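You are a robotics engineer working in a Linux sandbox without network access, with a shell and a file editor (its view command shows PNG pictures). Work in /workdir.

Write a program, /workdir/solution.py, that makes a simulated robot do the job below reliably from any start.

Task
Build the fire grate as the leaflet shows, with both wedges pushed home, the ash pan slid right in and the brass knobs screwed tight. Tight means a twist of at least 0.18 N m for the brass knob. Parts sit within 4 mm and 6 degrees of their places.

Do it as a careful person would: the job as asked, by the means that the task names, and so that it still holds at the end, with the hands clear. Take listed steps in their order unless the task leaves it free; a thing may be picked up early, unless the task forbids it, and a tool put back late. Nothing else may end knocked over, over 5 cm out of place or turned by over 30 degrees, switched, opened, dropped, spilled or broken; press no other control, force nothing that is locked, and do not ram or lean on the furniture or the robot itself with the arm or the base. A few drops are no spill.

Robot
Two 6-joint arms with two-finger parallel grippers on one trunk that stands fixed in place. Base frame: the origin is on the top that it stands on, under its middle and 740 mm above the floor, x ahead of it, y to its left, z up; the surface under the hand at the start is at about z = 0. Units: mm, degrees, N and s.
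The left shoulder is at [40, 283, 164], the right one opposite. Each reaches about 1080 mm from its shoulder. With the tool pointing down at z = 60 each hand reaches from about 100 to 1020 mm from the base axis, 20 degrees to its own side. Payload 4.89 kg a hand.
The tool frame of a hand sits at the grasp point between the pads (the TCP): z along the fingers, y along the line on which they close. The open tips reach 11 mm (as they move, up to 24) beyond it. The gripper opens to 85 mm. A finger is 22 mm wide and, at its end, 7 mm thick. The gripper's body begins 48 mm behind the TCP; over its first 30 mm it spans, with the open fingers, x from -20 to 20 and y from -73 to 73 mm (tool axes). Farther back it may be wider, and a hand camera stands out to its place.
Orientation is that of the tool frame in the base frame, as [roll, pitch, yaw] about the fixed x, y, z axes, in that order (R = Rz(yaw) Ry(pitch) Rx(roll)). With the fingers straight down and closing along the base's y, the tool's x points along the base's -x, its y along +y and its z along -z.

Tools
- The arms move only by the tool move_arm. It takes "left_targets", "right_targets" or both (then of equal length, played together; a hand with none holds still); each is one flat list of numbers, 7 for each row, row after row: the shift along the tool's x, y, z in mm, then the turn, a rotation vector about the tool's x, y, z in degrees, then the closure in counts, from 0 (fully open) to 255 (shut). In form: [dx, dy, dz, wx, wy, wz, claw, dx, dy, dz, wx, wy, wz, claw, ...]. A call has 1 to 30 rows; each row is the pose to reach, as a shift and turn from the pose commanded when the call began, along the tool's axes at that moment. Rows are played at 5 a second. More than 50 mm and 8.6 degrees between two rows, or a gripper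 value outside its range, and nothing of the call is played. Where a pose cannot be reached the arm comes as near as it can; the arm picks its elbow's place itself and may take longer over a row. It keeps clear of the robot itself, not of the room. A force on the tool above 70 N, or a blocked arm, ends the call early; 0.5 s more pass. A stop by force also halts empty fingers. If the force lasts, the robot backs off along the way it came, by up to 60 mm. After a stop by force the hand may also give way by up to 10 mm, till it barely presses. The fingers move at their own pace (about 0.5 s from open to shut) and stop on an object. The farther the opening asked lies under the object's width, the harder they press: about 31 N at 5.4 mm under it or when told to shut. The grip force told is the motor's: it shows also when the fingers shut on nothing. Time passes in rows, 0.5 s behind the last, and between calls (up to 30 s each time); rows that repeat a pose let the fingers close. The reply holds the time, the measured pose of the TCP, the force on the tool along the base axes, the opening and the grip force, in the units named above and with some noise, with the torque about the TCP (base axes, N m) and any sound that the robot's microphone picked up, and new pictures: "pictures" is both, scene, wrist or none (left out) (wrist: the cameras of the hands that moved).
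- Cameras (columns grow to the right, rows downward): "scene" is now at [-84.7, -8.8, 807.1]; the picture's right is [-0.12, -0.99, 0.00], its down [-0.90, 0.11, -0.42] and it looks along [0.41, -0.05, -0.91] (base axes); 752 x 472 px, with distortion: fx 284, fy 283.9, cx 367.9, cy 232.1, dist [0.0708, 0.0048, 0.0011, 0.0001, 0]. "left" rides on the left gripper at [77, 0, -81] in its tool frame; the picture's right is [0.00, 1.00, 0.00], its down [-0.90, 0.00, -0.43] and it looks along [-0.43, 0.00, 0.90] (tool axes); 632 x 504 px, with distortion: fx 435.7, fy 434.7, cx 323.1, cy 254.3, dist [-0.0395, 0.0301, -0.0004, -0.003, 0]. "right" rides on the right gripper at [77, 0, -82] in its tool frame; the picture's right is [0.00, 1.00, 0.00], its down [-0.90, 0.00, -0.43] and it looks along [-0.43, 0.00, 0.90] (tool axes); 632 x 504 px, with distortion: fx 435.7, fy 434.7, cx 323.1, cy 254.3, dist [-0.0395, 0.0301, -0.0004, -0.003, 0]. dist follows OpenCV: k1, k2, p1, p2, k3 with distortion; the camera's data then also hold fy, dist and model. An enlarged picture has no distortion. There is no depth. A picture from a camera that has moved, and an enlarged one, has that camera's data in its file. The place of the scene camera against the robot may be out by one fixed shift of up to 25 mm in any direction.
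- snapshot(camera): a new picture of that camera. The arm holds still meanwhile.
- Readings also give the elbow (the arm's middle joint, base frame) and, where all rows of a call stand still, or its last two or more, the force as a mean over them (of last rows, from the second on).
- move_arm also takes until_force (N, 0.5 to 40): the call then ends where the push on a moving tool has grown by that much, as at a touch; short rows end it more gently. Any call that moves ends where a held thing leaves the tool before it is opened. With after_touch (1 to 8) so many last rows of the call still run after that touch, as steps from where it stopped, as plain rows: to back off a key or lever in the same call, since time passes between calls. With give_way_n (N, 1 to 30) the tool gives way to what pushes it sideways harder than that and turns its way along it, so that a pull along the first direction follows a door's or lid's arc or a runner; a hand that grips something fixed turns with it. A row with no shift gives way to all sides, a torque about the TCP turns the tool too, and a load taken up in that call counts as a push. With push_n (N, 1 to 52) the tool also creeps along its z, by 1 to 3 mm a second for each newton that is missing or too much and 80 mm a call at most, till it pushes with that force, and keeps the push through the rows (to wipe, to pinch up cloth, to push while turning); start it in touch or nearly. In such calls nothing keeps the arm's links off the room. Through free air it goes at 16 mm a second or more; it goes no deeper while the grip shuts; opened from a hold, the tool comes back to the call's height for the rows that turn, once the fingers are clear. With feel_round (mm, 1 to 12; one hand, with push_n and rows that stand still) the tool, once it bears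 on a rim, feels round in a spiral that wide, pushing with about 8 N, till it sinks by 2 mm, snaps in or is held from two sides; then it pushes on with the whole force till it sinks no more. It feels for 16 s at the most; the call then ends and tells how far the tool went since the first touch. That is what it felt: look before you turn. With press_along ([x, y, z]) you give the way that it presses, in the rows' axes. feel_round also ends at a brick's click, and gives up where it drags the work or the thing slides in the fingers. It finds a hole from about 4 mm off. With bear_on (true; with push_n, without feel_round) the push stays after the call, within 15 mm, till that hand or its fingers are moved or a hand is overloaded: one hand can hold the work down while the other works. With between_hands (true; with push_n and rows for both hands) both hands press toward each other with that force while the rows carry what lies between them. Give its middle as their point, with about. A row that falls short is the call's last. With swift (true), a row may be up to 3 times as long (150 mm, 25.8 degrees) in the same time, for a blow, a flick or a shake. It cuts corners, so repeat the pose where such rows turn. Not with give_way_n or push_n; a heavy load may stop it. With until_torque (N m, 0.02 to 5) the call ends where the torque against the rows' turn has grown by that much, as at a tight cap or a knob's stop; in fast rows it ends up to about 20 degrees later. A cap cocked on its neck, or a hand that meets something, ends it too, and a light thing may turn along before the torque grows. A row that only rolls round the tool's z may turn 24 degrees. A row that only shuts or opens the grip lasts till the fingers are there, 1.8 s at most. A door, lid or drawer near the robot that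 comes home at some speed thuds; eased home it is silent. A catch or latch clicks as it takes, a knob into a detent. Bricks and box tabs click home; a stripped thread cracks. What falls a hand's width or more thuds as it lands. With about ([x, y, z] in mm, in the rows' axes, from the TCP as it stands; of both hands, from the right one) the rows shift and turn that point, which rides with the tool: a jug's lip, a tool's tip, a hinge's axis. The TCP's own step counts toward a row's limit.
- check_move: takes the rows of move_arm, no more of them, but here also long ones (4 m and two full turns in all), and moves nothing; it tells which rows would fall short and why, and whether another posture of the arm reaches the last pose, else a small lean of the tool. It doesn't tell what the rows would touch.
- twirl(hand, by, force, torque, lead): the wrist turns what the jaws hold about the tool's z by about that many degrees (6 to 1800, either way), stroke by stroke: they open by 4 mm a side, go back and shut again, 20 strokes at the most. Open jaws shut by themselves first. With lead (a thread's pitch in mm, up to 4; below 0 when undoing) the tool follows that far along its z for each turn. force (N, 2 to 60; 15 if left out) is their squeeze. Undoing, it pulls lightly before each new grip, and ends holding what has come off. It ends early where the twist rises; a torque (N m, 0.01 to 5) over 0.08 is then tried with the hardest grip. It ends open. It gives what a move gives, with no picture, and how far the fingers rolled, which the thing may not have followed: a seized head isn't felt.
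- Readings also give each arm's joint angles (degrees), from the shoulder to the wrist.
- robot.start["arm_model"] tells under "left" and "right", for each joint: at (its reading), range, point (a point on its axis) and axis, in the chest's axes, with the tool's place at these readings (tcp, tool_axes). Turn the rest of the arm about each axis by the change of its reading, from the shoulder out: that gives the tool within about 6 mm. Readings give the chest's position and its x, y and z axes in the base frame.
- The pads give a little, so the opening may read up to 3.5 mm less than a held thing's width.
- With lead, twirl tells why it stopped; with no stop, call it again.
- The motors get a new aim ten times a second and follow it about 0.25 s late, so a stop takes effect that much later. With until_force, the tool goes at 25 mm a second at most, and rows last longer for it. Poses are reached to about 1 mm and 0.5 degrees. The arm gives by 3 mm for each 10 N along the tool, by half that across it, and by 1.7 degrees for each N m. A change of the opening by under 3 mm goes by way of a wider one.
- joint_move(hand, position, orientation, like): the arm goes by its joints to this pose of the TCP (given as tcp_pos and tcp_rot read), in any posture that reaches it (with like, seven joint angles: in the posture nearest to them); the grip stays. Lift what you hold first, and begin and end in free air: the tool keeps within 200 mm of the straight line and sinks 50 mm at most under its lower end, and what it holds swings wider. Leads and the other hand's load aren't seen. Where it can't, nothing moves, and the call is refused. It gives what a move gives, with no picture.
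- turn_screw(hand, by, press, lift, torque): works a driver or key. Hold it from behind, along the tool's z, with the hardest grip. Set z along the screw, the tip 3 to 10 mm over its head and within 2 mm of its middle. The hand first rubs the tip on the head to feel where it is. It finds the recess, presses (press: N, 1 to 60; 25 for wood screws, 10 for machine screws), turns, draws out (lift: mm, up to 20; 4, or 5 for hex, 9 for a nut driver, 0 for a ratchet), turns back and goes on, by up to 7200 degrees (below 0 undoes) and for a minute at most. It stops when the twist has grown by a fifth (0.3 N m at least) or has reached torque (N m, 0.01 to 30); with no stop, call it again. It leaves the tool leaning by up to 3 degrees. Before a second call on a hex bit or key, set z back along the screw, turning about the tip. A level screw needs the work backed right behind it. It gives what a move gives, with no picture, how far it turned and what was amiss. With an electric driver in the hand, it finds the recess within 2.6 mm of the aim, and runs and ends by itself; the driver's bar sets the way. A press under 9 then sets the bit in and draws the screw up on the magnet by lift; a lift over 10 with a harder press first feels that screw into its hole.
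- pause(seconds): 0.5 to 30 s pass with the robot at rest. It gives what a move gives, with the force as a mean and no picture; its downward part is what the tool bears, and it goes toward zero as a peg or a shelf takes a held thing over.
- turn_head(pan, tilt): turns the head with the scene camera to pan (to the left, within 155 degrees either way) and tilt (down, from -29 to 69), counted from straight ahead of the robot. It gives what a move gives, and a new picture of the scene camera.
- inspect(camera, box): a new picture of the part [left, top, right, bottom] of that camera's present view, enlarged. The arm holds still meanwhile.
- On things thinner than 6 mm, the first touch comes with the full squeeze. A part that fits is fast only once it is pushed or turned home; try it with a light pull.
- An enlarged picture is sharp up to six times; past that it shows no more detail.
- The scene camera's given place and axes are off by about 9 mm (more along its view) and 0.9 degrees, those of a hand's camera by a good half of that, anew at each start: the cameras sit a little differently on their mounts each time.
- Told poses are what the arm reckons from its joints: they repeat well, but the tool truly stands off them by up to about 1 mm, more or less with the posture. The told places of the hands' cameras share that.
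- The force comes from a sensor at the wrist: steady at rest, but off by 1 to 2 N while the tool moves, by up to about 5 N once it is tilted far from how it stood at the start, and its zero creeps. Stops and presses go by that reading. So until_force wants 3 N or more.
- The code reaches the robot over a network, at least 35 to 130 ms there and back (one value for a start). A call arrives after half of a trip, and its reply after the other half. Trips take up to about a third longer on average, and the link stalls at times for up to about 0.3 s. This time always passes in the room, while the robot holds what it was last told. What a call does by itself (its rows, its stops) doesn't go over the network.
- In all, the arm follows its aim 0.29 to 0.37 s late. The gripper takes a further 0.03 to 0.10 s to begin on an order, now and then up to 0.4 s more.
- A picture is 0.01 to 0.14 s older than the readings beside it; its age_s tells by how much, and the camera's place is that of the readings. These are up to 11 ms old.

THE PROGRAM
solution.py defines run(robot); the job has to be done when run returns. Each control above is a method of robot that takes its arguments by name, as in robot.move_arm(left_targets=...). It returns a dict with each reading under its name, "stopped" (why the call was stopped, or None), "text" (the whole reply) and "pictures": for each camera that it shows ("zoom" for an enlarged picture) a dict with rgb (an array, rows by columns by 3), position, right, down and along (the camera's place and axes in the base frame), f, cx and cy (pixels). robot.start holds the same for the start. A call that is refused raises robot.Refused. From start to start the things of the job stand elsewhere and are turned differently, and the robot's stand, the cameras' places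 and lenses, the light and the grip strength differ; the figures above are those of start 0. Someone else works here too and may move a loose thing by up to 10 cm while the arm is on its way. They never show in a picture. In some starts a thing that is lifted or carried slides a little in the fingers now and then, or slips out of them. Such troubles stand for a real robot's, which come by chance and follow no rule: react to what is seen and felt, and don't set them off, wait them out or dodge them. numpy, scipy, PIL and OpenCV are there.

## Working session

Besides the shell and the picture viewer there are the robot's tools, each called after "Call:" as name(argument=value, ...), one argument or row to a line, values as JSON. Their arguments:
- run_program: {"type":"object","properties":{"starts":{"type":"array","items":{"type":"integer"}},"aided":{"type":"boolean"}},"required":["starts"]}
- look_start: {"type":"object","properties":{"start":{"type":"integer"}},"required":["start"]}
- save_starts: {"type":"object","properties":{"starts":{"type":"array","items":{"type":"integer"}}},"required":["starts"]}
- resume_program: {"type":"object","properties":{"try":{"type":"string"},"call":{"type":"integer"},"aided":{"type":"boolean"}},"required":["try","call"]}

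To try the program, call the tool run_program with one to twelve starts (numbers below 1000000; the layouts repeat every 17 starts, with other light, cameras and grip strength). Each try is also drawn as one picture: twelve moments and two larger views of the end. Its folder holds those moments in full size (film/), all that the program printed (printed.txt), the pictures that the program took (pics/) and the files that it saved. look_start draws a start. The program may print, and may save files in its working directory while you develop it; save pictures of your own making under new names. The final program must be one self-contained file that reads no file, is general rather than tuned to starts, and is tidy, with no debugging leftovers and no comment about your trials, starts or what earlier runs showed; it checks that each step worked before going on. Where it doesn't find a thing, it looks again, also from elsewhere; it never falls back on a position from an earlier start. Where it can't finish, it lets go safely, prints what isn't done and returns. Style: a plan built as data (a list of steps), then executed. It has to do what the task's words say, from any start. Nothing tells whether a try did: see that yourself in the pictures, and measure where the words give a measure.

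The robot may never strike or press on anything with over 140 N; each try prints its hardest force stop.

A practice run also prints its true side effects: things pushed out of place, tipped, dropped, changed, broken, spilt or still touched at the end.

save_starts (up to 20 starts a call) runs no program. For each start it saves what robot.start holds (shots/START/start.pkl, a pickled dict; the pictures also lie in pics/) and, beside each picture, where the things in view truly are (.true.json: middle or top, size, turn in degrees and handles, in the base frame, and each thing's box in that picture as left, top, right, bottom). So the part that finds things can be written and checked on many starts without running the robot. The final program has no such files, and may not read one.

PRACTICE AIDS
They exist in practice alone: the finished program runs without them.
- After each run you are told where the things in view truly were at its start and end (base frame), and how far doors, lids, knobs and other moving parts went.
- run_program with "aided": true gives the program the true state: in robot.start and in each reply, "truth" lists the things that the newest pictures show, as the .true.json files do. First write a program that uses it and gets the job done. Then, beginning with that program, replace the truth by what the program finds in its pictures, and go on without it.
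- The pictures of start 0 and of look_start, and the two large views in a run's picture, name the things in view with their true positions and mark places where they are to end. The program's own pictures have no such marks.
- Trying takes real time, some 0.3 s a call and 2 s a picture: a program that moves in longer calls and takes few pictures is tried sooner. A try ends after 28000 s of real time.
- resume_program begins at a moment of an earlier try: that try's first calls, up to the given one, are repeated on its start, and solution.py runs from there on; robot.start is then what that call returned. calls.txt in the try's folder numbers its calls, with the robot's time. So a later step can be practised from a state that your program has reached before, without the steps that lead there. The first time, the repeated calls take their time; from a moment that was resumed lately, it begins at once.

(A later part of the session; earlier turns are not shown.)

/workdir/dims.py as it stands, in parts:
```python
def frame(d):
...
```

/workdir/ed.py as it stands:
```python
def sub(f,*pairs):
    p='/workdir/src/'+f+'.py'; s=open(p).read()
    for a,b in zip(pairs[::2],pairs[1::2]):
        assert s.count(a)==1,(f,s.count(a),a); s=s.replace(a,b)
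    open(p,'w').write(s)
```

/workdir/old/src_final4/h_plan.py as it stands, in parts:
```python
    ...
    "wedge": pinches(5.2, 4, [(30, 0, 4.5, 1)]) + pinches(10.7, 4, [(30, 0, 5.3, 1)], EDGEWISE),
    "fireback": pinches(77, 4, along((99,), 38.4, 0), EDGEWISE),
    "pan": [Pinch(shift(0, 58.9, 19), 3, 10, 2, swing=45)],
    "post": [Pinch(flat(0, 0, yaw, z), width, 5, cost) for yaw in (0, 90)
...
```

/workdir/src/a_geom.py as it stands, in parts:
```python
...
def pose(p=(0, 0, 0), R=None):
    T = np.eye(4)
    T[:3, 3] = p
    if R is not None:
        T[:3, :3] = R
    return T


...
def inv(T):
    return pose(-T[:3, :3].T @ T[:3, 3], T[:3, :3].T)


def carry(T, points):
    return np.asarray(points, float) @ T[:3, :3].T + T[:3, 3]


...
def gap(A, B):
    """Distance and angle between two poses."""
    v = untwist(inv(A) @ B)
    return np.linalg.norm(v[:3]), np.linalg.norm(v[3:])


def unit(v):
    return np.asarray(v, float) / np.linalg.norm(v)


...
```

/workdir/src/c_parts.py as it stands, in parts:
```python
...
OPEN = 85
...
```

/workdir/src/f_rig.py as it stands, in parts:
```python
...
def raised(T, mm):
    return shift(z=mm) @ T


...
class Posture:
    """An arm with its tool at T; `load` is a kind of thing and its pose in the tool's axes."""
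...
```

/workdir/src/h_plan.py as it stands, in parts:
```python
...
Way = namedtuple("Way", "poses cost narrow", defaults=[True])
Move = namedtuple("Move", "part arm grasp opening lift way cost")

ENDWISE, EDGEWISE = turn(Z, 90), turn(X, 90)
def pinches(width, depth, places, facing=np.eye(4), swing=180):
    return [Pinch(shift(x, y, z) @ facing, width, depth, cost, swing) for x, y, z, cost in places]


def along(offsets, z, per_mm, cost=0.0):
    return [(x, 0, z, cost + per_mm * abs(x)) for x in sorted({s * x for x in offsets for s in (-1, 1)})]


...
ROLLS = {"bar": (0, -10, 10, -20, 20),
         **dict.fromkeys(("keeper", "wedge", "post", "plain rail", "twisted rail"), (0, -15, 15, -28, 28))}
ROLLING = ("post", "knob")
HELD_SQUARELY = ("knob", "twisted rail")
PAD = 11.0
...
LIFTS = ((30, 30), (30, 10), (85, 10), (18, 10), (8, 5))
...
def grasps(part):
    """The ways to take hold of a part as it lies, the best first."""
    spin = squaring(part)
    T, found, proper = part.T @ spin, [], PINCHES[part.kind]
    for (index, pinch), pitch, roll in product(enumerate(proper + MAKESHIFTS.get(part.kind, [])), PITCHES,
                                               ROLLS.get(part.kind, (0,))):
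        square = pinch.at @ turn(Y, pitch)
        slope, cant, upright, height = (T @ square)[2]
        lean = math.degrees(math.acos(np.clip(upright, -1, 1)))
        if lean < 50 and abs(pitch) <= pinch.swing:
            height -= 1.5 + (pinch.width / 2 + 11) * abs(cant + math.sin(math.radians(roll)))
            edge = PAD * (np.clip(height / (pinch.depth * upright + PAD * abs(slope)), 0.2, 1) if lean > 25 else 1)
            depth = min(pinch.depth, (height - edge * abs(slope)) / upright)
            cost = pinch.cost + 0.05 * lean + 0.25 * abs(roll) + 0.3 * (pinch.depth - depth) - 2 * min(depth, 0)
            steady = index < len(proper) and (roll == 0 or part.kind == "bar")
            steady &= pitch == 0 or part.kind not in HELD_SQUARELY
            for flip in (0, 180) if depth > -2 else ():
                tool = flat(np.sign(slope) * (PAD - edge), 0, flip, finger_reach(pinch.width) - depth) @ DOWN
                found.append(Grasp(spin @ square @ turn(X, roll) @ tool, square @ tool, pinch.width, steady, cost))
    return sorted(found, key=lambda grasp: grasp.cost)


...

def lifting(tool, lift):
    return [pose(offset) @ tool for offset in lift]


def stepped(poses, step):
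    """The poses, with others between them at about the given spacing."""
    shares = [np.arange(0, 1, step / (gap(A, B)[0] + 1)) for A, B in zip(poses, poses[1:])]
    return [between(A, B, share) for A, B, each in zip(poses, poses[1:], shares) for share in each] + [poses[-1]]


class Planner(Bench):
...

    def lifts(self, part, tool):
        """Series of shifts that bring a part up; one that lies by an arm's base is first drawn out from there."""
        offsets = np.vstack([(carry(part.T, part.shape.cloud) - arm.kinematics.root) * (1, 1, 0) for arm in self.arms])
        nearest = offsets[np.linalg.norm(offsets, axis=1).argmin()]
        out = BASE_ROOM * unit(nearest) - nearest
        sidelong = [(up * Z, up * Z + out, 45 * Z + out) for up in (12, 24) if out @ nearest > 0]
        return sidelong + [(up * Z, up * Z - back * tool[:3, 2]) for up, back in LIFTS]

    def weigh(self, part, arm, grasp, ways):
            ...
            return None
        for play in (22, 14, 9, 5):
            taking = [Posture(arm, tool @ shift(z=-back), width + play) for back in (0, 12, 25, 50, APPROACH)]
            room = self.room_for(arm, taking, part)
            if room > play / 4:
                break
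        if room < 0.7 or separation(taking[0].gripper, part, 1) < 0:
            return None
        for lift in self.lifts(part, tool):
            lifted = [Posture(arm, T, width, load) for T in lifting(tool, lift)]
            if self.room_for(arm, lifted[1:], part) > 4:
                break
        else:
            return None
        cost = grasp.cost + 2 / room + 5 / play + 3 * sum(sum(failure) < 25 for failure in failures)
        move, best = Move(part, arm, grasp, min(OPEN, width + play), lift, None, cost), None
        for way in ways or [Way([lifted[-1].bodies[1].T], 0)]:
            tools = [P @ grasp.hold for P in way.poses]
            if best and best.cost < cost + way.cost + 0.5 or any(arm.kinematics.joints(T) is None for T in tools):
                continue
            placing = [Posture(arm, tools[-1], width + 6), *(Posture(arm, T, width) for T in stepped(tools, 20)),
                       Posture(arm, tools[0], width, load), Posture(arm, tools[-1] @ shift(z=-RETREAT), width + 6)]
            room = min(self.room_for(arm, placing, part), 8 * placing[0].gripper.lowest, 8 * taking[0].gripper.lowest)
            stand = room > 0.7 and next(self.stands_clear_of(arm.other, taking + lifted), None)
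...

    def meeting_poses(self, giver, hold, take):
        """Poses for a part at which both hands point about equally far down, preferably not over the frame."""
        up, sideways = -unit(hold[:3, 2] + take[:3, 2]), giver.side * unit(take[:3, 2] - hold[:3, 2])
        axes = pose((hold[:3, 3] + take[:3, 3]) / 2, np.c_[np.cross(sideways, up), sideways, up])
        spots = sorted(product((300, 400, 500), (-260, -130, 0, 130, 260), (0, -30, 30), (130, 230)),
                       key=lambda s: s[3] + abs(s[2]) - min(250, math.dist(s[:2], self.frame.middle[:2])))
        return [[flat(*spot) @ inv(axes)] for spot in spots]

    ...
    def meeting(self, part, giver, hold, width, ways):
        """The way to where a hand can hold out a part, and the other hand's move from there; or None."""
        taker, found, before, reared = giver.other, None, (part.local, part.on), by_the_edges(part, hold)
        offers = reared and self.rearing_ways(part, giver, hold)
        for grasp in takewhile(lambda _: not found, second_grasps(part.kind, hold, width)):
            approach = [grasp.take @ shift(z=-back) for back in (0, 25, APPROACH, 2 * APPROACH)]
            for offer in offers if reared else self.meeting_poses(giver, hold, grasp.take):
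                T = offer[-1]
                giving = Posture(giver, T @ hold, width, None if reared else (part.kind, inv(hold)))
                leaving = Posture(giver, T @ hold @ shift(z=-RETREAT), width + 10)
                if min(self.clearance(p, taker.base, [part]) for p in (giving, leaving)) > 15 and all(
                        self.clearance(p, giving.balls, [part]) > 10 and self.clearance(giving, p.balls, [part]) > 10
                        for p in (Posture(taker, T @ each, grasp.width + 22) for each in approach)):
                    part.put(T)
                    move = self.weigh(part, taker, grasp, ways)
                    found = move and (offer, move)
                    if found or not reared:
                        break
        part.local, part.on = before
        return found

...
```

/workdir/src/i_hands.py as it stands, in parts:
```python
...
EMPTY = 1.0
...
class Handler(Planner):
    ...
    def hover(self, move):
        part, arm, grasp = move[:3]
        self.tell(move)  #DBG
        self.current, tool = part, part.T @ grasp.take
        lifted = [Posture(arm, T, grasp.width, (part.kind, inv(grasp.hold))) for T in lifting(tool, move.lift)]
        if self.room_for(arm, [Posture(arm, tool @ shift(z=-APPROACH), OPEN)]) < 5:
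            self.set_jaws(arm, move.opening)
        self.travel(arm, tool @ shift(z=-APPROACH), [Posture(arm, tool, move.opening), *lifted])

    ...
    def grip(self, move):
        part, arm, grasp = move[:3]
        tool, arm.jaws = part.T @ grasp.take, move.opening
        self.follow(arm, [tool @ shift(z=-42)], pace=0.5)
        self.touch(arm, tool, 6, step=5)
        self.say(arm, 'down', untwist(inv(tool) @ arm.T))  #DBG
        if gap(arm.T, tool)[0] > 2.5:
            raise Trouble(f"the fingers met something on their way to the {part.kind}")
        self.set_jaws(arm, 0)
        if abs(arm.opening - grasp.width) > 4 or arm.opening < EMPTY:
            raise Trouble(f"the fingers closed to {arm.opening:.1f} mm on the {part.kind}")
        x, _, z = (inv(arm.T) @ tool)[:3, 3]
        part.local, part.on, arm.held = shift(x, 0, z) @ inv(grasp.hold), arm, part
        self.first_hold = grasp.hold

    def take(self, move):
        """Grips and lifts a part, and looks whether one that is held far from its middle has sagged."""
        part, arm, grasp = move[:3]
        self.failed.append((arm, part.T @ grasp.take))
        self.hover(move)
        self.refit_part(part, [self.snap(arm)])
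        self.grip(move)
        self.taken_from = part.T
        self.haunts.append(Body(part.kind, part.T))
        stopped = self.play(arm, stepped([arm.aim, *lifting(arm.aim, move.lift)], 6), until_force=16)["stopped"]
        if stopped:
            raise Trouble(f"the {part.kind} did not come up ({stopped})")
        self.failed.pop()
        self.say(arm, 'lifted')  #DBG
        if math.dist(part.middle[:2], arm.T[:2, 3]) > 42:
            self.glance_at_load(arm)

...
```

View /workdir/v/a.png

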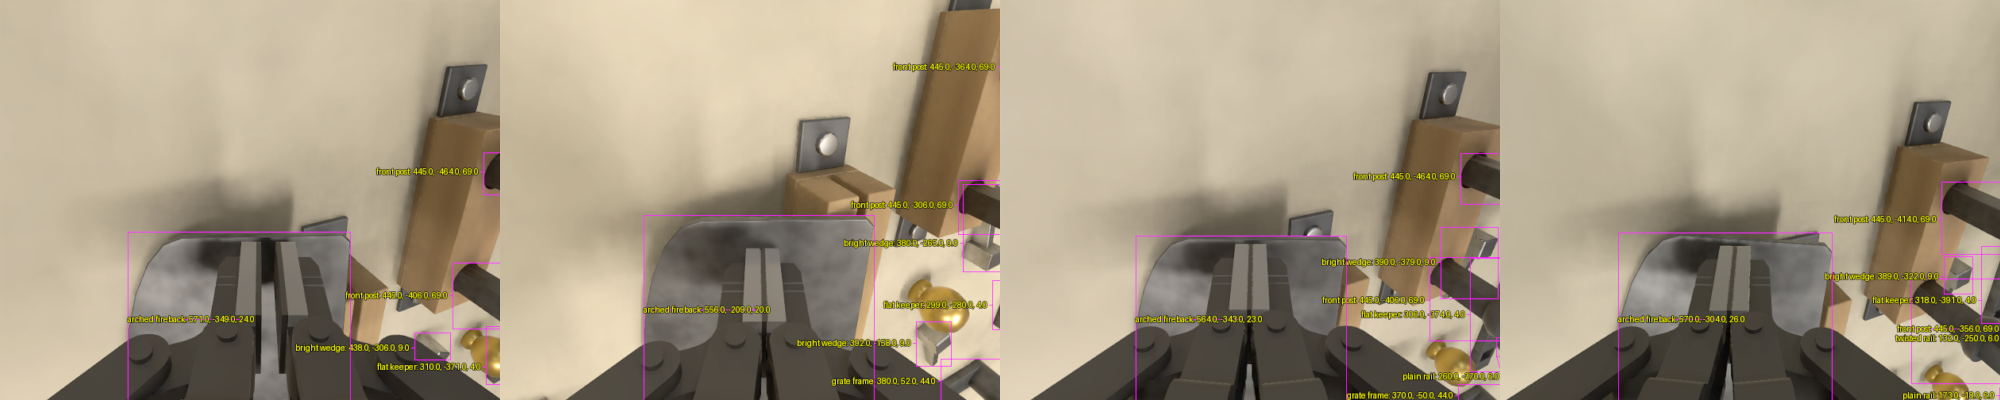

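```bash
cd /workdir && cp old/src_final4/h_plan.py old/src_final4/i_hands.py src/ && cat > t103.py <<'E'
from ed import sub
sub('h_plan','''    "fireback": pinches(77, 4, along((99,), 38.4, 0), EDGEWISE),
''','''    "fireback": pinches(5, 10, along((0, 25, 50, 75, 90), 18, 0.04, 1) + along((50, 80), 60, 0.04, 1)),
''',
'''         **dict.fromkeys(("keeper", "wedge", "post", "plain rail", "twisted rail"), (0, -15, 15, -28, 28))}
''','''         **dict.fromkeys(("keeper", "wedge", "fireback", "post", "plain rail", "twisted rail"), (0, -15, 15, -28, 28))}
''',
'''        if lean < 50 and abs(pitch) <= pinch.swing:
''','''        if lean < (82 if part.kind == "fireback" else 50) and abs(pitch) <= pinch.swing:
''',
'''(roll == 0 or part.kind == "bar")''','''(roll == 0 or part.kind in ("bar", "fireback"))''',
'''def lifting(tool, lift):
    return [pose(offset) @ tool for offset in lift]
''','''def plumbing(direction):
    """The least turn that brings a direction straight down."""
    return pose(R=Rotation.align_vectors([-Z], [direction])[0].as_matrix())
''',
'''    def lifts(self, part, tool):
        """Series of shifts that bring a part up; one that lies by an arm's base is first drawn out from there."""
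''','''    def lifts(self, part, grasp):
        """Series of the tool's poses that bring a part up.

        A part that lies by an arm's base is first drawn out from there. A fallen fireback is raised until it hangs.
        """
        tool = part.T @ grasp.take
        if part.kind == "fireback" and not grasp.steady:
            plumb = pose(tool[:3, 3], (plumbing(tool[:3, 2]) @ tool)[:3, :3])
            return [[raised(tool, 15), raised(plumb, 90), raised(plumb, 190)]]
''',
'''        return sidelong + [(up * Z, up * Z - back * tool[:3, 2]) for up, back in LIFTS]
''','''        straight = [(up * Z, up * Z - back * tool[:3, 2]) for up, back in LIFTS]
        return [[pose(offset) @ tool for offset in lift] for lift in sidelong + straight]
''',
'''        for lift in self.lifts(part, tool):
            lifted = [Posture(arm, T, width, load) for T in lifting(tool, lift)]
''','''        for lift in self.lifts(part, grasp):
            lifted = [Posture(arm, T, width, load) for T in lift]
''',
'''min(OPEN, width + play), lift, None, cost), None''','''min(OPEN, width + play), inv(tool) @ lift, None, cost), None''',
'''Move = namedtuple(''','''# `lift` holds the tool's poses on the way up, in its axes at the grasp.
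Move = namedtuple(''',
'''    def meeting_poses(self, giver, hold, take):
        """Poses for a part at which both hands point about equally far down, preferably not over the frame."""
        up, sideways = -unit(hold[:3, 2] + take[:3, 2]), giver.side * unit(take[:3, 2] - hold[:3, 2])
        axes = pose((hold[:3, 3] + take[:3, 3]) / 2, np.c_[np.cross(sideways, up), sideways, up])
        spots = sorted(product((300, 400, 500), (-260, -130, 0, 130, 260), (0, -30, 30), (130, 230)),
''','''    def meeting_poses(self, part, giver, hold, take):
        """Poses for a part at which both hands point about equally far down, preferably not over the frame.

        The fireback is too heavy to be held out sideways, and is left to hang.
        """
        up, heights = -unit(hold[:3, 2] + take[:3, 2]), (130, 230)
        if part.kind == "fireback":
            up, heights = unit(carry(hold, PAD * Z) - part.shape.middle), (260, 330)
        ahead = giver.side * unit(np.cross(take[:3, 2] - hold[:3, 2], up))
        axes = pose((hold[:3, 3] + take[:3, 3]) / 2, np.c_[ahead, np.cross(up, ahead), up])
        spots = sorted(product((300, 400, 500), (-260, -130, 0, 130, 260), (0, -30, 30), heights),
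''',
'''self.meeting_poses(giver, hold, grasp.take)''','''self.meeting_poses(part, giver, hold, grasp.take)''')
sub('i_hands','''for T in lifting(tool, move.lift)]''','''for T in tool @ move.lift]''',
'''stepped([arm.aim, *lifting(arm.aim, move.lift)], 6)''','''stepped([arm.aim, *arm.aim @ move.lift], 7)''',
'''        if abs(arm.opening - grasp.width) > 4 or arm.opening < EMPTY:
''','''        askew = gap(grasp.take, grasp.hold)[1] / 2 if part.kind == "fireback" else 0
        if not max(EMPTY, grasp.width - 4) <= arm.opening <= grasp.width + 4 + askew:
''')
E
python3 t103.py; grep -n "lifting" src/[a-y]_*.py; python3 -c "
import scipy; print(scipy.__version__)"; sed -n 20,63p off.py | cut -c1-200
```

```text
1.16.1
        v=View(l['pic'],tool,mounts[l['cam']],balls,gs); v.tag=l['tag']; v.cam=l['cam']; v.told=told(l['pic']); V.append(v)
    return V,mounts
def draw(v,bodies,g=.7,screens=None):
    im=gam(v.rgb[...,::-1],g).copy(); m=v.clear.copy()
    for b in v.grippers: v.paint(m,b.shape.solids,b.T,0)
    im[cv2.morphologyEx(m,cv2.MORPH_GRADIENT,np.ones((2,2)))>0]=(255,0,255)
    for s in sights_of([v],bodies,bodies if screens is None else screens):
        uv,_,_,ok=s.project()
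        for q,o in zip(uv[ok],s.outline[ok]): cv2.circle(im,tuple(int(round(a*16)) for a in q),14,(0,0,255) if o else (0,255,0),-1,cv2.LINE_AA,4)
    return im
def xyy(T): return np.r_[T[:2,3],heading(T[:3,0])]
def loadcal(s):
    V,M=load(f'006_start{s}'); m,F=pickle.load(open('/workdir/cal.pkl','rb'))[s]
    for k in M: M[k].local=m[k]
    return V,M,Body('frame',F)
def ray(v,u,w): return v.T[:3,3],unit(v.T[:3,:3]@np.r_[((u,w)-v.centre)/v.focal,1])
def tri(*o):
    A=np.zeros((3,3));b=np.zeros(3)
    for n,u,w in o:
        c,d=ray(n,u,w); P=np.eye(3)-np.outer(d,d); A+=P; b+=P@c
    return np.linalg.solve(A,b)
def on(v,u,w,ax=2,val=0):
    c,d=ray(v,u,w); return c+d*(val-c[ax])/d[ax]
import json
class Dummy:
    class Refused(Exception): pass
    def __init__(s,start): s.start=start
def start_of(run):
    p=f'/workdir/runs/{run}/start.pkl'
    return pickle.load(open(p if os.path.exists(p) else f'/workdir/shots/{run.split("start")[1]}/start.pkl','rb'))
def pic(path):
    d=json.load(open(path[:-4]+'.json')); d['rgb']=cv2.imread(path)[...,::-1].copy(); return d
def pic_views(job,run,lo,hi):
    V=[]
    for f in sorted(glob.glob(f'/workdir/runs/{run}/pics/*.png'))[3:][lo:hi]:
        p=pic(f); cam=f.split('_')[-1][:-4]
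        for a in job.arms: a.local=camera_pose(p)@inv(a.nominal_mount) if a.hand==cam else a.stands[0].gripper.T
        V.append(job.view(p,{a.hand:a for a in job.arms}.get(cam))); V[-1].cam=cam
    return V
RESUME,LAST=None,99
exec(compile(open('/workdir/src/y_dev.py').read(),'y_dev','exec')); np.set_printoptions(precision=1)
def job_at(run,ck=0,cls=None,robot=None):
    c=pickle.load(open(f'/workdir/runs/{run}/ck{ck if isinstance(ck,str) else "%02d"%ck}.pkl','rb')); job=(cls or Job)(robot or Dummy(start_of(run)),PLAN)
    load_state(job,c); return job
```

```bash
cd /workdir && cmp solution.py old/solution_final4.py && echo same && wc -l solution.py src/*.py && diff -r old/src_final4 src | head -400
```

```text
same
  2357 solution.py
     7 src/0_doc.py
   143 src/a_geom.py
   101 src/b_shape.py
   137 src/c_parts.py
   314 src/d_view.py
   297 src/e_find.py
   287 src/f_rig.py
   198 src/g_survey.py
   273 src/h_plan.py
   226 src/i_hands.py
   415 src/j_job.py
    26 src/x1.py
    13 src/x10.py
    28 src/x11.py
     8 src/x12.py
    22 src/x13.py
    47 src/x2.py
    32 src/x3.py
    31 src/x4.py
    32 src/x5.py
    10 src/x6.py
    23 src/x7.py
    22 src/x8.py
    13 src/x9.py
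    80 src/x_explore_base.py
    74 src/x_old_view.py
    71 src/y_dev.py
  5287 total
diff -r old/src_final4/h_plan.py src/h_plan.py
13a14
> # `lift` holds the tool's poses on the way up, in its axes at the grasp.
46c47
<     "fireback": pinches(77, 4, along((99,), 38.4, 0), EDGEWISE),
---
>     "fireback": pinches(5, 10, along((0, 25, 50, 75, 90), 18, 0.04, 1) + along((50, 80), 60, 0.04, 1)),
56c57
<          **dict.fromkeys(("keeper", "wedge", "post", "plain rail", "twisted rail"), (0, -15, 15, -28, 28))}
---
>          **dict.fromkeys(("keeper", "wedge", "fireback", "post", "plain rail", "twisted rail"), (0, -15, 15, -28, 28))}
80c81
<         if lean < 50 and abs(pitch) <= pinch.swing:
---
>         if lean < (82 if part.kind == "fireback" else 50) and abs(pitch) <= pinch.swing:
85c86
<             steady = index < len(proper) and (roll == 0 or part.kind == "bar")
---
>             steady = index < len(proper) and (roll == 0 or part.kind in ("bar", "fireback"))
110,111c111,113
< def lifting(tool, lift):
<     return [pose(offset) @ tool for offset in lift]
---
> def plumbing(direction):
>     """The least turn that brings a direction straight down."""
>     return pose(R=Rotation.align_vectors([-Z], [direction])[0].as_matrix())
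131,132c133,141
<     def lifts(self, part, tool):
<         """Series of shifts that bring a part up; one that lies by an arm's base is first drawn out from there."""
---
>     def lifts(self, part, grasp):
>         """Series of the tool's poses that bring a part up.
> 
>         A part that lies by an arm's base is first drawn out from there. A fallen fireback is raised until it hangs.
>         """
>         tool = part.T @ grasp.take
>         if part.kind == "fireback" and not grasp.steady:
>             plumb = pose(tool[:3, 3], (plumbing(tool[:3, 2]) @ tool)[:3, :3])
>             return [[raised(tool, 15), raised(plumb, 90), raised(plumb, 190)]]
137c146,147
<         return sidelong + [(up * Z, up * Z - back * tool[:3, 2]) for up, back in LIFTS]
---
>         straight = [(up * Z, up * Z - back * tool[:3, 2]) for up, back in LIFTS]
>         return [[pose(offset) @ tool for offset in lift] for lift in sidelong + straight]
156,157c166,167
<         for lift in self.lifts(part, tool):
<             lifted = [Posture(arm, T, width, load) for T in lifting(tool, lift)]
---
>         for lift in self.lifts(part, grasp):
>             lifted = [Posture(arm, T, width, load) for T in lift]
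163c173
<         move, best = Move(part, arm, grasp, min(OPEN, width + play), lift, None, cost), None
---
>         move, best = Move(part, arm, grasp, min(OPEN, width + play), inv(tool) @ lift, None, cost), None
194,198c204,214
<     def meeting_poses(self, giver, hold, take):
<         """Poses for a part at which both hands point about equally far down, preferably not over the frame."""
<         up, sideways = -unit(hold[:3, 2] + take[:3, 2]), giver.side * unit(take[:3, 2] - hold[:3, 2])
<         axes = pose((hold[:3, 3] + take[:3, 3]) / 2, np.c_[np.cross(sideways, up), sideways, up])
<         spots = sorted(product((300, 400, 500), (-260, -130, 0, 130, 260), (0, -30, 30), (130, 230)),
---
>     def meeting_poses(self, part, giver, hold, take):
>         """Poses for a part at which both hands point about equally far down, preferably not over the frame.
> 
>         The fireback is too heavy to be held out sideways, and is left to hang.
>         """
>         up, heights = -unit(hold[:3, 2] + take[:3, 2]), (130, 230)
>         if part.kind == "fireback":
>             up, heights = unit(carry(hold, PAD * Z) - part.shape.middle), (260, 330)
>         ahead = giver.side * unit(np.cross(take[:3, 2] - hold[:3, 2], up))
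>         axes = pose((hold[:3, 3] + take[:3, 3]) / 2, np.c_[ahead, np.cross(up, ahead), up])
>         spots = sorted(product((300, 400, 500), (-260, -130, 0, 130, 260), (0, -30, 30), heights),
207c223
<             for T in self.meeting_poses(giver, hold, grasp.take):
---
>             for T in self.meeting_poses(part, giver, hold, grasp.take):
diff -r old/src_final4/i_hands.py src/i_hands.py
43c43
<         lifted = [Posture(arm, T, grasp.width, (part.kind, inv(grasp.hold))) for T in lifting(tool, move.lift)]
---
>         lifted = [Posture(arm, T, grasp.width, (part.kind, inv(grasp.hold))) for T in tool @ move.lift]
72c72,73
<         if abs(arm.opening - grasp.width) > 4 or arm.opening < EMPTY:
---
>         askew = gap(grasp.take, grasp.hold)[1] / 2 if part.kind == "fireback" else 0
>         if not max(EMPTY, grasp.width - 4) <= arm.opening <= grasp.width + 4 + askew:
87c88
<         stopped = self.play(arm, stepped([arm.aim, *lifting(arm.aim, move.lift)], 6), until_force=16)["stopped"]
---
>         stopped = self.play(arm, stepped([arm.aim, *arm.aim @ move.lift], 7), until_force=16)["stopped"]
diff -r old/src_final4/j_job.py src/j_job.py
314c314
<         if self.measure_seat(arm, step, pan)[1] < -1.5:
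---
>         if self.measure_seat(arm, step, pan)[1] < -2.5:
Only in src: x13.py
```

```bash
cd /workdir && cat sim.py off.py mk.sh fin.sh simall.sh src/x13.py
```

```text
"""Kinematic dry run of the planner: python3 sim.py [-v] run..."""
from off import *
import traceback
VERB='-v' in sys.argv
class Dry(Job):
    rows=0; calls=0
    def note(s,*a): pass
    say=dump=refit_part=search_around=note
    def tell(s,m):
        s.moves.append('%s%s%.0f'%(m.part.kind[:2],m.arm.hand[0].upper(),m.cost))
        if VERB: Rig.tell(s,m)
    def call(s,name,**kw): return dict(stopped='tight',text='torque asked for')
    def play(s,arm,poses,**o):
        s.rows+=len(poses); s.calls+=1; arm.local=arm.aim=poses[-1]
        arm.opening=np.array(float(arm.jaws or getattr(arm,'width',0))); return dict(stopped=None,text='')
    def grip(s,m):
        m.arm.width=m.grasp.width; super().grip(m)
    def release(s,arm): super().release(arm); arm.width=0
    def snap(s,*a): return None
    zoom=measure_grip=check_grip=close_views=snap
    def lean_of_posts(s,*a): return np.eye(4)
    def line_up(s,*a):
        import io,contextlib
        with contextlib.redirect_stdout(io.StringIO()): return super().line_up(*a)
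    def watch(s,*a): super().watch(*a); s.moves[-1]+='' if s.watcher else '!'
    def let_go(s,arm,on=None):
        if on: arm.held.put(s.frame.T@s.step.goal,on); s.release(arm)
        else: super().let_go(arm)
    def touch(s,arm,goal,f,step=3):
        if step==4: goal=raised(goal,3)
        return super().touch(arm,goal,f,step)
    def measure_seat(s,arm,step,part): return np.array([WEDGE_BITE,0,0])
def go(run,job=None,first=0,last=99):
    job=job or job_at(run,0,Dry); job.moves=[]; t=time.time()
    for st in PLAN[first:last]:
        job.step=st
        try: job.perform(st)
        except Exception as e:
            job.moves.append('FAIL %s @%s'%(e,'/'.join(f.name for f in traceback.extract_tb(e.__traceback__)[3:]))); break
    print(run,'%.0fs rows %d'%(time.time()-t,job.rows),*job.moves,flush=True); return job
if __name__=='__main__':
    for run in sys.argv[1:]:
        if run!='-v': go(run)
def upto(run,n):
    """A dry job with the first n steps done by magic."""
    job=job_at(run,0,Dry); job.moves=[]
    for st in PLAN[:n]:
        if not job.occupant(st) and not job.loose(st.kind): print('invented',st.kind); job.bodies.append(Body(st.kind,np.eye(4)))
        if not job.occupant(st): job.loose(st.kind)[0].put(job.frame.T@st.goal,job.frame)
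        job.done[st.name]=job.occupant(st)
    return job
def spy(job):
    def travel(arm,goal,later=()):
        try: Job.travel(job,arm,goal,later)
        except Trouble:
            print('from',arm.T[:3,3],why(job,arm.posture(),arm.other.posture().whole),'other',arm.other.T[:3,3],'goal',goal[:3,3],why(job,arm.posture(goal),arm.other.base),arm.kinematics.polar(arm.T),arm.kinematics.polar(goal))
            for s in job.stands_clear_of(arm.other,[arm.posture(goal),*later]): print(arm.other.stands.index(s),bool(job.route(arm,goal,s)),why(job,arm.posture(),s.whole),bool(job.route(arm.other,s.gripper.T,arm.posture())))
            raise
    job.travel=travel; return job
def fake_ck(run,step,picture,calm=True,current=None):
    """A checkpoint for a clean run at the call that took a picture."""
    import shutil
    ns=sorted(int(os.path.basename(f).split('_')[0]) for f in glob.glob(f'/workdir/runs/{run}/pics/*.png'))[3:]
    calls=[l.split() for l in open(f'/workdir/runs/{run}/calls.txt') if l.split()[-1] in ('snapshot','inspect')]; call=calls[ns.index(picture)]
    j=upto(run,step); j.robot.n=int(call[0]); j.robot.last={}
    if current is not None: j.current=Body('knob',pose(current))
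    if step>13 or run=='024_start77':
        pass
    d=os.getcwd(); os.chdir('/tmp'); j.checkpoint(PLAN[step],True); os.chdir(d)
    c=pickle.load(open('/tmp/ck%02d.pkl'%step,'rb')); c.update(last=None,time=float(call[1]),calm=calm,arms=[(m,None,85) for m,_,_ in c['arms']])
    pickle.dump(c,open(f'/workdir/runs/{run}/ckx{picture}.pkl','wb')); shutil.copy(f'/workdir/shots/{run.split("start")[1]}/start.pkl',f'/workdir/runs/{run}/'); print(run,picture,'call',call); return c
import pickle,sys,time,glob,os
for f in sorted(glob.glob('/workdir/src/[a-w]_*.py')): exec(compile(open(f).read(),f,'exec'))
from tile import tile,gam
np.set_printoptions(suppress=True,precision=2,linewidth=170)
M0=twist([77,0,-81,-20,-20,88.38])
KIN={h:Kinematics(h,(60,420*(1 if h=='left' else -1),164)) for h in HANDS}
def told(p):
    u,_,w=np.linalg.svd(np.c_[p['right'],p['down'],p['along']]); return pose(p['position'],u@w)
def load(run):
    L=pickle.load(open(f'/workdir/runs/{run}/log.pkl','rb'))
    mounts={h:Body('mount',M0.copy()) for h in HANDS}; mounts['scene']=Body('mount',told(L[0]['pic']))
    st=pickle.load(open(f'/workdir/shots/{run.split("start")[1]}/start.pkl','rb'))
    V=[]
    for l in L:
        both=l.get('both') or {h:pose(st[h+'_tcp_pos'])@DOWN for h in HANDS}
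        balls=np.vstack([KIN[h].balls(KIN[h].joints(both[h]),both[h]) for h in HANDS])
        gs=[Body('gripper',both[h]) for h in HANDS]
        for g in gs: g.shape=gripper_shape(85)
        tool=np.eye(4) if l['cam']=='scene' else pose(l['tcp'][:3,3],told(l['pic'])[:3,:3]@M0[:3,:3].T)
        v=View(l['pic'],tool,mounts[l['cam']],balls,gs); v.tag=l['tag']; v.cam=l['cam']; v.told=told(l['pic']); V.append(v)
    return V,mounts
def draw(v,bodies,g=.7,screens=None):
    im=gam(v.rgb[...,::-1],g).copy(); m=v.clear.copy()
    for b in v.grippers: v.paint(m,b.shape.solids,b.T,0)
    im[cv2.morphologyEx(m,cv2.MORPH_GRADIENT,np.ones((2,2)))>0]=(255,0,255)
    for s in sights_of([v],bodies,bodies if screens is None else screens):
        uv,_,_,ok=s.project()
        for q,o in zip(uv[ok],s.outline[ok]): cv2.circle(im,tuple(int(round(a*16)) for a in q),14,(0,0,255) if o else (0,255,0),-1,cv2.LINE_AA,4)
    return im
def xyy(T): return np.r_[T[:2,3],heading(T[:3,0])]
def loadcal(s):
    V,M=load(f'006_start{s}'); m,F=pickle.load(open('/workdir/cal.pkl','rb'))[s]
    for k in M: M[k].local=m[k]
    return V,M,Body('frame',F)
def ray(v,u,w): return v.T[:3,3],unit(v.T[:3,:3]@np.r_[((u,w)-v.centre)/v.focal,1])
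def tri(*o):
    A=np.zeros((3,3));b=np.zeros(3)
    for n,u,w in o:
        c,d=ray(n,u,w); P=np.eye(3)-np.outer(d,d); A+=P; b+=P@c
    return np.linalg.solve(A,b)
def on(v,u,w,ax=2,val=0):
    c,d=ray(v,u,w); return c+d*(val-c[ax])/d[ax]
import json
class Dummy:
    class Refused(Exception): pass
    def __init__(s,start): s.start=start
def start_of(run):
    p=f'/workdir/runs/{run}/start.pkl'
    return pickle.load(open(p if os.path.exists(p) else f'/workdir/shots/{run.split("start")[1]}/start.pkl','rb'))
def pic(path):
    d=json.load(open(path[:-4]+'.json')); d['rgb']=cv2.imread(path)[...,::-1].copy(); return d
def pic_views(job,run,lo,hi):
    V=[]
    for f in sorted(glob.glob(f'/workdir/runs/{run}/pics/*.png'))[3:][lo:hi]:
        p=pic(f); cam=f.split('_')[-1][:-4]
        for a in job.arms: a.local=camera_pose(p)@inv(a.nominal_mount) if a.hand==cam else a.stands[0].gripper.T
        V.append(job.view(p,{a.hand:a for a in job.arms}.get(cam))); V[-1].cam=cam
    return V
RESUME,LAST=None,99
exec(compile(open('/workdir/src/y_dev.py').read(),'y_dev','exec')); np.set_printoptions(precision=1)
def job_at(run,ck=0,cls=None,robot=None):
    c=pickle.load(open(f'/workdir/runs/{run}/ck{ck if isinstance(ck,str) else "%02d"%ck}.pkl','rb')); job=(cls or Job)(robot or Dummy(start_of(run)),PLAN)
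    load_state(job,c); return job
def why(self,p,other,ignore=()):
    if p.q is None: return 'reach'
    balls,dots,whole=p.balls,np.vstack(p.dots),p.whole; moving=balls[BALL_LINKS>0]; m=np.minimum(p.q-JOINT_LOW,JOINT_HIGH-p.q)
    r={'joint%d'%m.argmin():5*(m.min()-2),'wall':self.wall-(whole[6:,1]+whole[6:,3]).max()-LINK_MARGIN,'table':(moving[:,2]-moving[:,3]).min()-LINK_MARGIN,
       'wrist':ball_gap(dots,balls[BALL_LINKS<6])-LINK_MARGIN,'own':ball_gap(np.r_[p.dots[0],balls[BALL_LINKS>4]],balls[BALL_LINKS<3])-OWN_ARM_MARGIN,'other':ball_gap(whole,other)-OTHER_ARM_MARGIN}
    for i,b in enumerate(self.bodies):
        if b not in ignore and b.on not in self.arms:
            r[b.kind+str(i)]=min(separation(x,b,30) for x in p.bodies); l=carry(inv(b.T),moving[:,:3])
            r['link-'+b.kind+str(i)]=(np.maximum(b.shape.distance(l),np.linalg.norm((np.abs(l-b.shape.middle)-b.shape.half).clip(0),axis=1))-moving[:,3]).min()-THING_MARGIN
    k=min(r,key=r.get); return '%s:%.0f'%(k,r[k])
def load_views(d):
    V=[]
    for png,f,c,clear,T,gs in d:
        G=[Body('gripper',g) for g,o in gs]
        for g,(_,o) in zip(G,gs): g.shape=gripper_shape(round(o))
        v=View(dict(rgb=cv2.imdecode(png,1),f=f[0],fy=f[1],cx=c[0],cy=c[1]),T,Body('mount',np.eye(4)),[],G); v.clear=np.unpackbits(clear).reshape(v.clear.shape); V.append(v)
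    return V
def read_log(run):
    f=open(f'/workdir/runs/{run}/log.pkl','rb'); L={}
    while True:
        try: n,*rest=pickle.load(f); L[n]=rest
        except EOFError: return L
def show_log(run,lo,hi):
    for n,(name,kw,r) in read_log(run).items():
        if lo<=n<=hi and name in('move_arm','twirl'):
            h=kw.get('hand') or [k for k in kw if 'targets' in k][0].split('_')[0]
            print(n,name,h,len(kw.get(h+'_targets',[]))//7,kw.get('until_force',''),r['time'],r[h+'_tcp_pos'],'F',r[h+'_contact_force'],'w',r[h+'_opening'],r[h+'_finger_force'],(r['stopped'] or '')[:70])
def at_call(job,L,n):
    for a in job.arms: a.read(L[n][2]); a.aim=a.T; a.jaws=float(a.opening)
def views_named(job,run,lo,hi):
    V=[]
    for f in sorted(glob.glob(f'/workdir/runs/{run}/pics/*.png'),key=lambda f:int(os.path.basename(f).split('_')[0])):
        n=int(os.path.basename(f).split('_')[0])
        if lo<=n<=hi:
            p=pic(f); cam=f.split('_')[-1][:-4]
            for a in job.arms: a.local=camera_pose(p)@inv(a.nominal_mount) if a.hand==cam else a.stands[0].gripper.T
            V.append(job.view(p,{a.hand:a for a in job.arms}.get(cam))); V[-1].cam=cam; V[-1].n=n
    return V
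def resurvey(run):
    """Redoes the survey of a clean run from its pictures (needs shots/<start>)."""
    job=Job(Dummy(start_of(run)),PLAN); V=views_named(job,run,1,70)
    job.leaflet.local,_=match_print(job.overview,job.leaflet); job.bodies.append(job.leaflet)
    scan(sights_of([job.overview],[job.table],job.bodies),sliding(job.table,200,8),9,25000)
    job.zoom=lambda *a:V[0]; job.bodies.append(job.frame); job.frame.local=job.find_frame(); del job.zoom
    k=[i for i,v in enumerate(V) if v.cam=='zoom'][1]; close=V[1:k+1]; print('cal',calibrate(close,job.frame)); views=V[k+1:k+13]
    job.leaflet.local,_=match_print(job.overview,job.leaflet); job.fit_furniture([job.overview,*views])
    chart=Chart(views,job.table,job.bodies); found=[b for kind,n in LAID_OUT.items() for b in chart.find(kind,n)]
    fine_tune(close+views,[job.frame,*found],job.bodies+found); job.fit_furniture([job.overview,*views]); job.bodies+=found
    job.robot.n=0; job.robot.last=dict(job.robot.start)
    for a in job.arms: a.read(job.robot.start)
    d=os.getcwd(); os.chdir(f'/workdir/runs/{run}'); job.checkpoint(PLAN[0],True); os.chdir(d); return job
@lru_cache(maxsize=None)
def pic_index(run): return [(f[:-5]+'.png',json.load(open(f))) for f in glob.glob(f'/workdir/runs/{run}/pics/*.json') if 'true' not in f]
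def pic_of_call(run,L,n):
    (cam,p),=L[n][2]['pictures'].items()
    c=[f for f,d in pic_index(run) if f.endswith(cam+'.png') and math.dist(d['position'],p['position'])<.01 and math.dist(d['along'],p['along'])<1e-4 and abs(d['cx']-p['cx'])<.1]
    return pic(min(c,key=lambda f:abs(int(os.path.basename(f).split('_')[0])-n))) if c else None
#!/bin/bash
# usage: mk.sh [checkpoint|-] [last step] [extra file]
cd /workdir; R=None; [ -n "$1" ] && [ "$1" != - ] && R="'/workdir/$1'"
(cat src/[a-w]_*.py src/y_dev.py $3; echo "RESUME, LAST = $R, ${2:-99}") > solution.py; python3 -c "exec(open('solution.py').read())"
#!/bin/bash
# builds the clean solution
cd /workdir; (cat src/0_doc.py; cat src/[a-w]_*.py | grep -v '#DBG') > solution.py; python3 -c "exec(open('solution.py').read())"; wc solution.py
#!/bin/bash
cd /workdir; (OMP_NUM_THREADS=1 python3 sim.py $(head -8 layouts.txt) > v/l1.txt 2>&1 &  OMP_NUM_THREADS=1 python3 sim.py $(tail -9 layouts.txt) > v/l2.txt 2>&1; wait); cat v/l1.txt v/l2.txt | grep -v "from its place"
def experiment(job):
    step = PLAN[12]; job.plan = [step]; rng = np.random.default_rng(int(abs(job.frame.T[0, 3]) * 1000))
    if not RESUME:
        part = job.loose('fireback')[0]
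        move = job.choose([part], [Way([job.frame.T @ raised(step.goal, h) for h in (64, 47, 0)], 0), Way([job.frame.T @ raised(step.goal @ turn(Z, 180), h) for h in (64, 47, 0)], 3)]); arm = move.arm
        job.take(move); d = (job.frame.T @ step.goal - part.T)[:3, 3] * (1, 1, 0) * rng.uniform(0, 0.75) ** 2
        job.follow(arm, [pose(d + (rng.normal() * 4, 0, rng.uniform(20, 70))) @ arm.aim @ turn(X, rng.normal() * 3)])
        print('DEV drop at', part.middle, d); job.set_jaws(arm, 12); job.set_jaws(arm, 0)
        job.attempt(job.review, part.middle); job.checkpoint(step, True)
    for part in job.loose('fireback'):
        print('LIES', part.middle, 'long', part.T[:3, 0], 'arch', part.T[:3, 2])
        move = job.choose([part], [])
        if move and by_the_edges(part, move.grasp.hold):
            arm = move.arm; job.take(move._replace(lift=[Z]))
            side = np.sign(move.grasp.hold[0, 3]); foot = carry(part.T, (-105 * side, 0, 35)); p = carry(part.T, (82 * side, 0, 40)); axis = unit(np.cross(p - foot, Z)); T0 = arm.aim
            for a in range(15, 91, 15):
                q = [foot + carry(turn(axis, b), p - foot) - p - Z * foot[2] * 0.5 * min(1, b / 45) for b in (a - 10, a - 5, a)]
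                job.follow(arm, [pose(v * (0.6, 0.6, 1)) @ T0 for v in q], pace=0.2); job.say(arm, 'pivot', a)
            job.follow(arm, [raised(arm.aim, 160)], pace=0.3); job.say(arm, 'hang'); job.glance_at_load(arm)
            job.follow(arm, [shift(-150) @ arm.aim], pace=0.3); job.say(arm, 'slow'); job.follow(arm, [shift(0, 150) @ arm.aim]); job.say(arm, 'fast'); job.glance_at_load(arm)
        else: print('MOVE', move and move.grasp.hold[:3, 2:])
    job.plan = []
```

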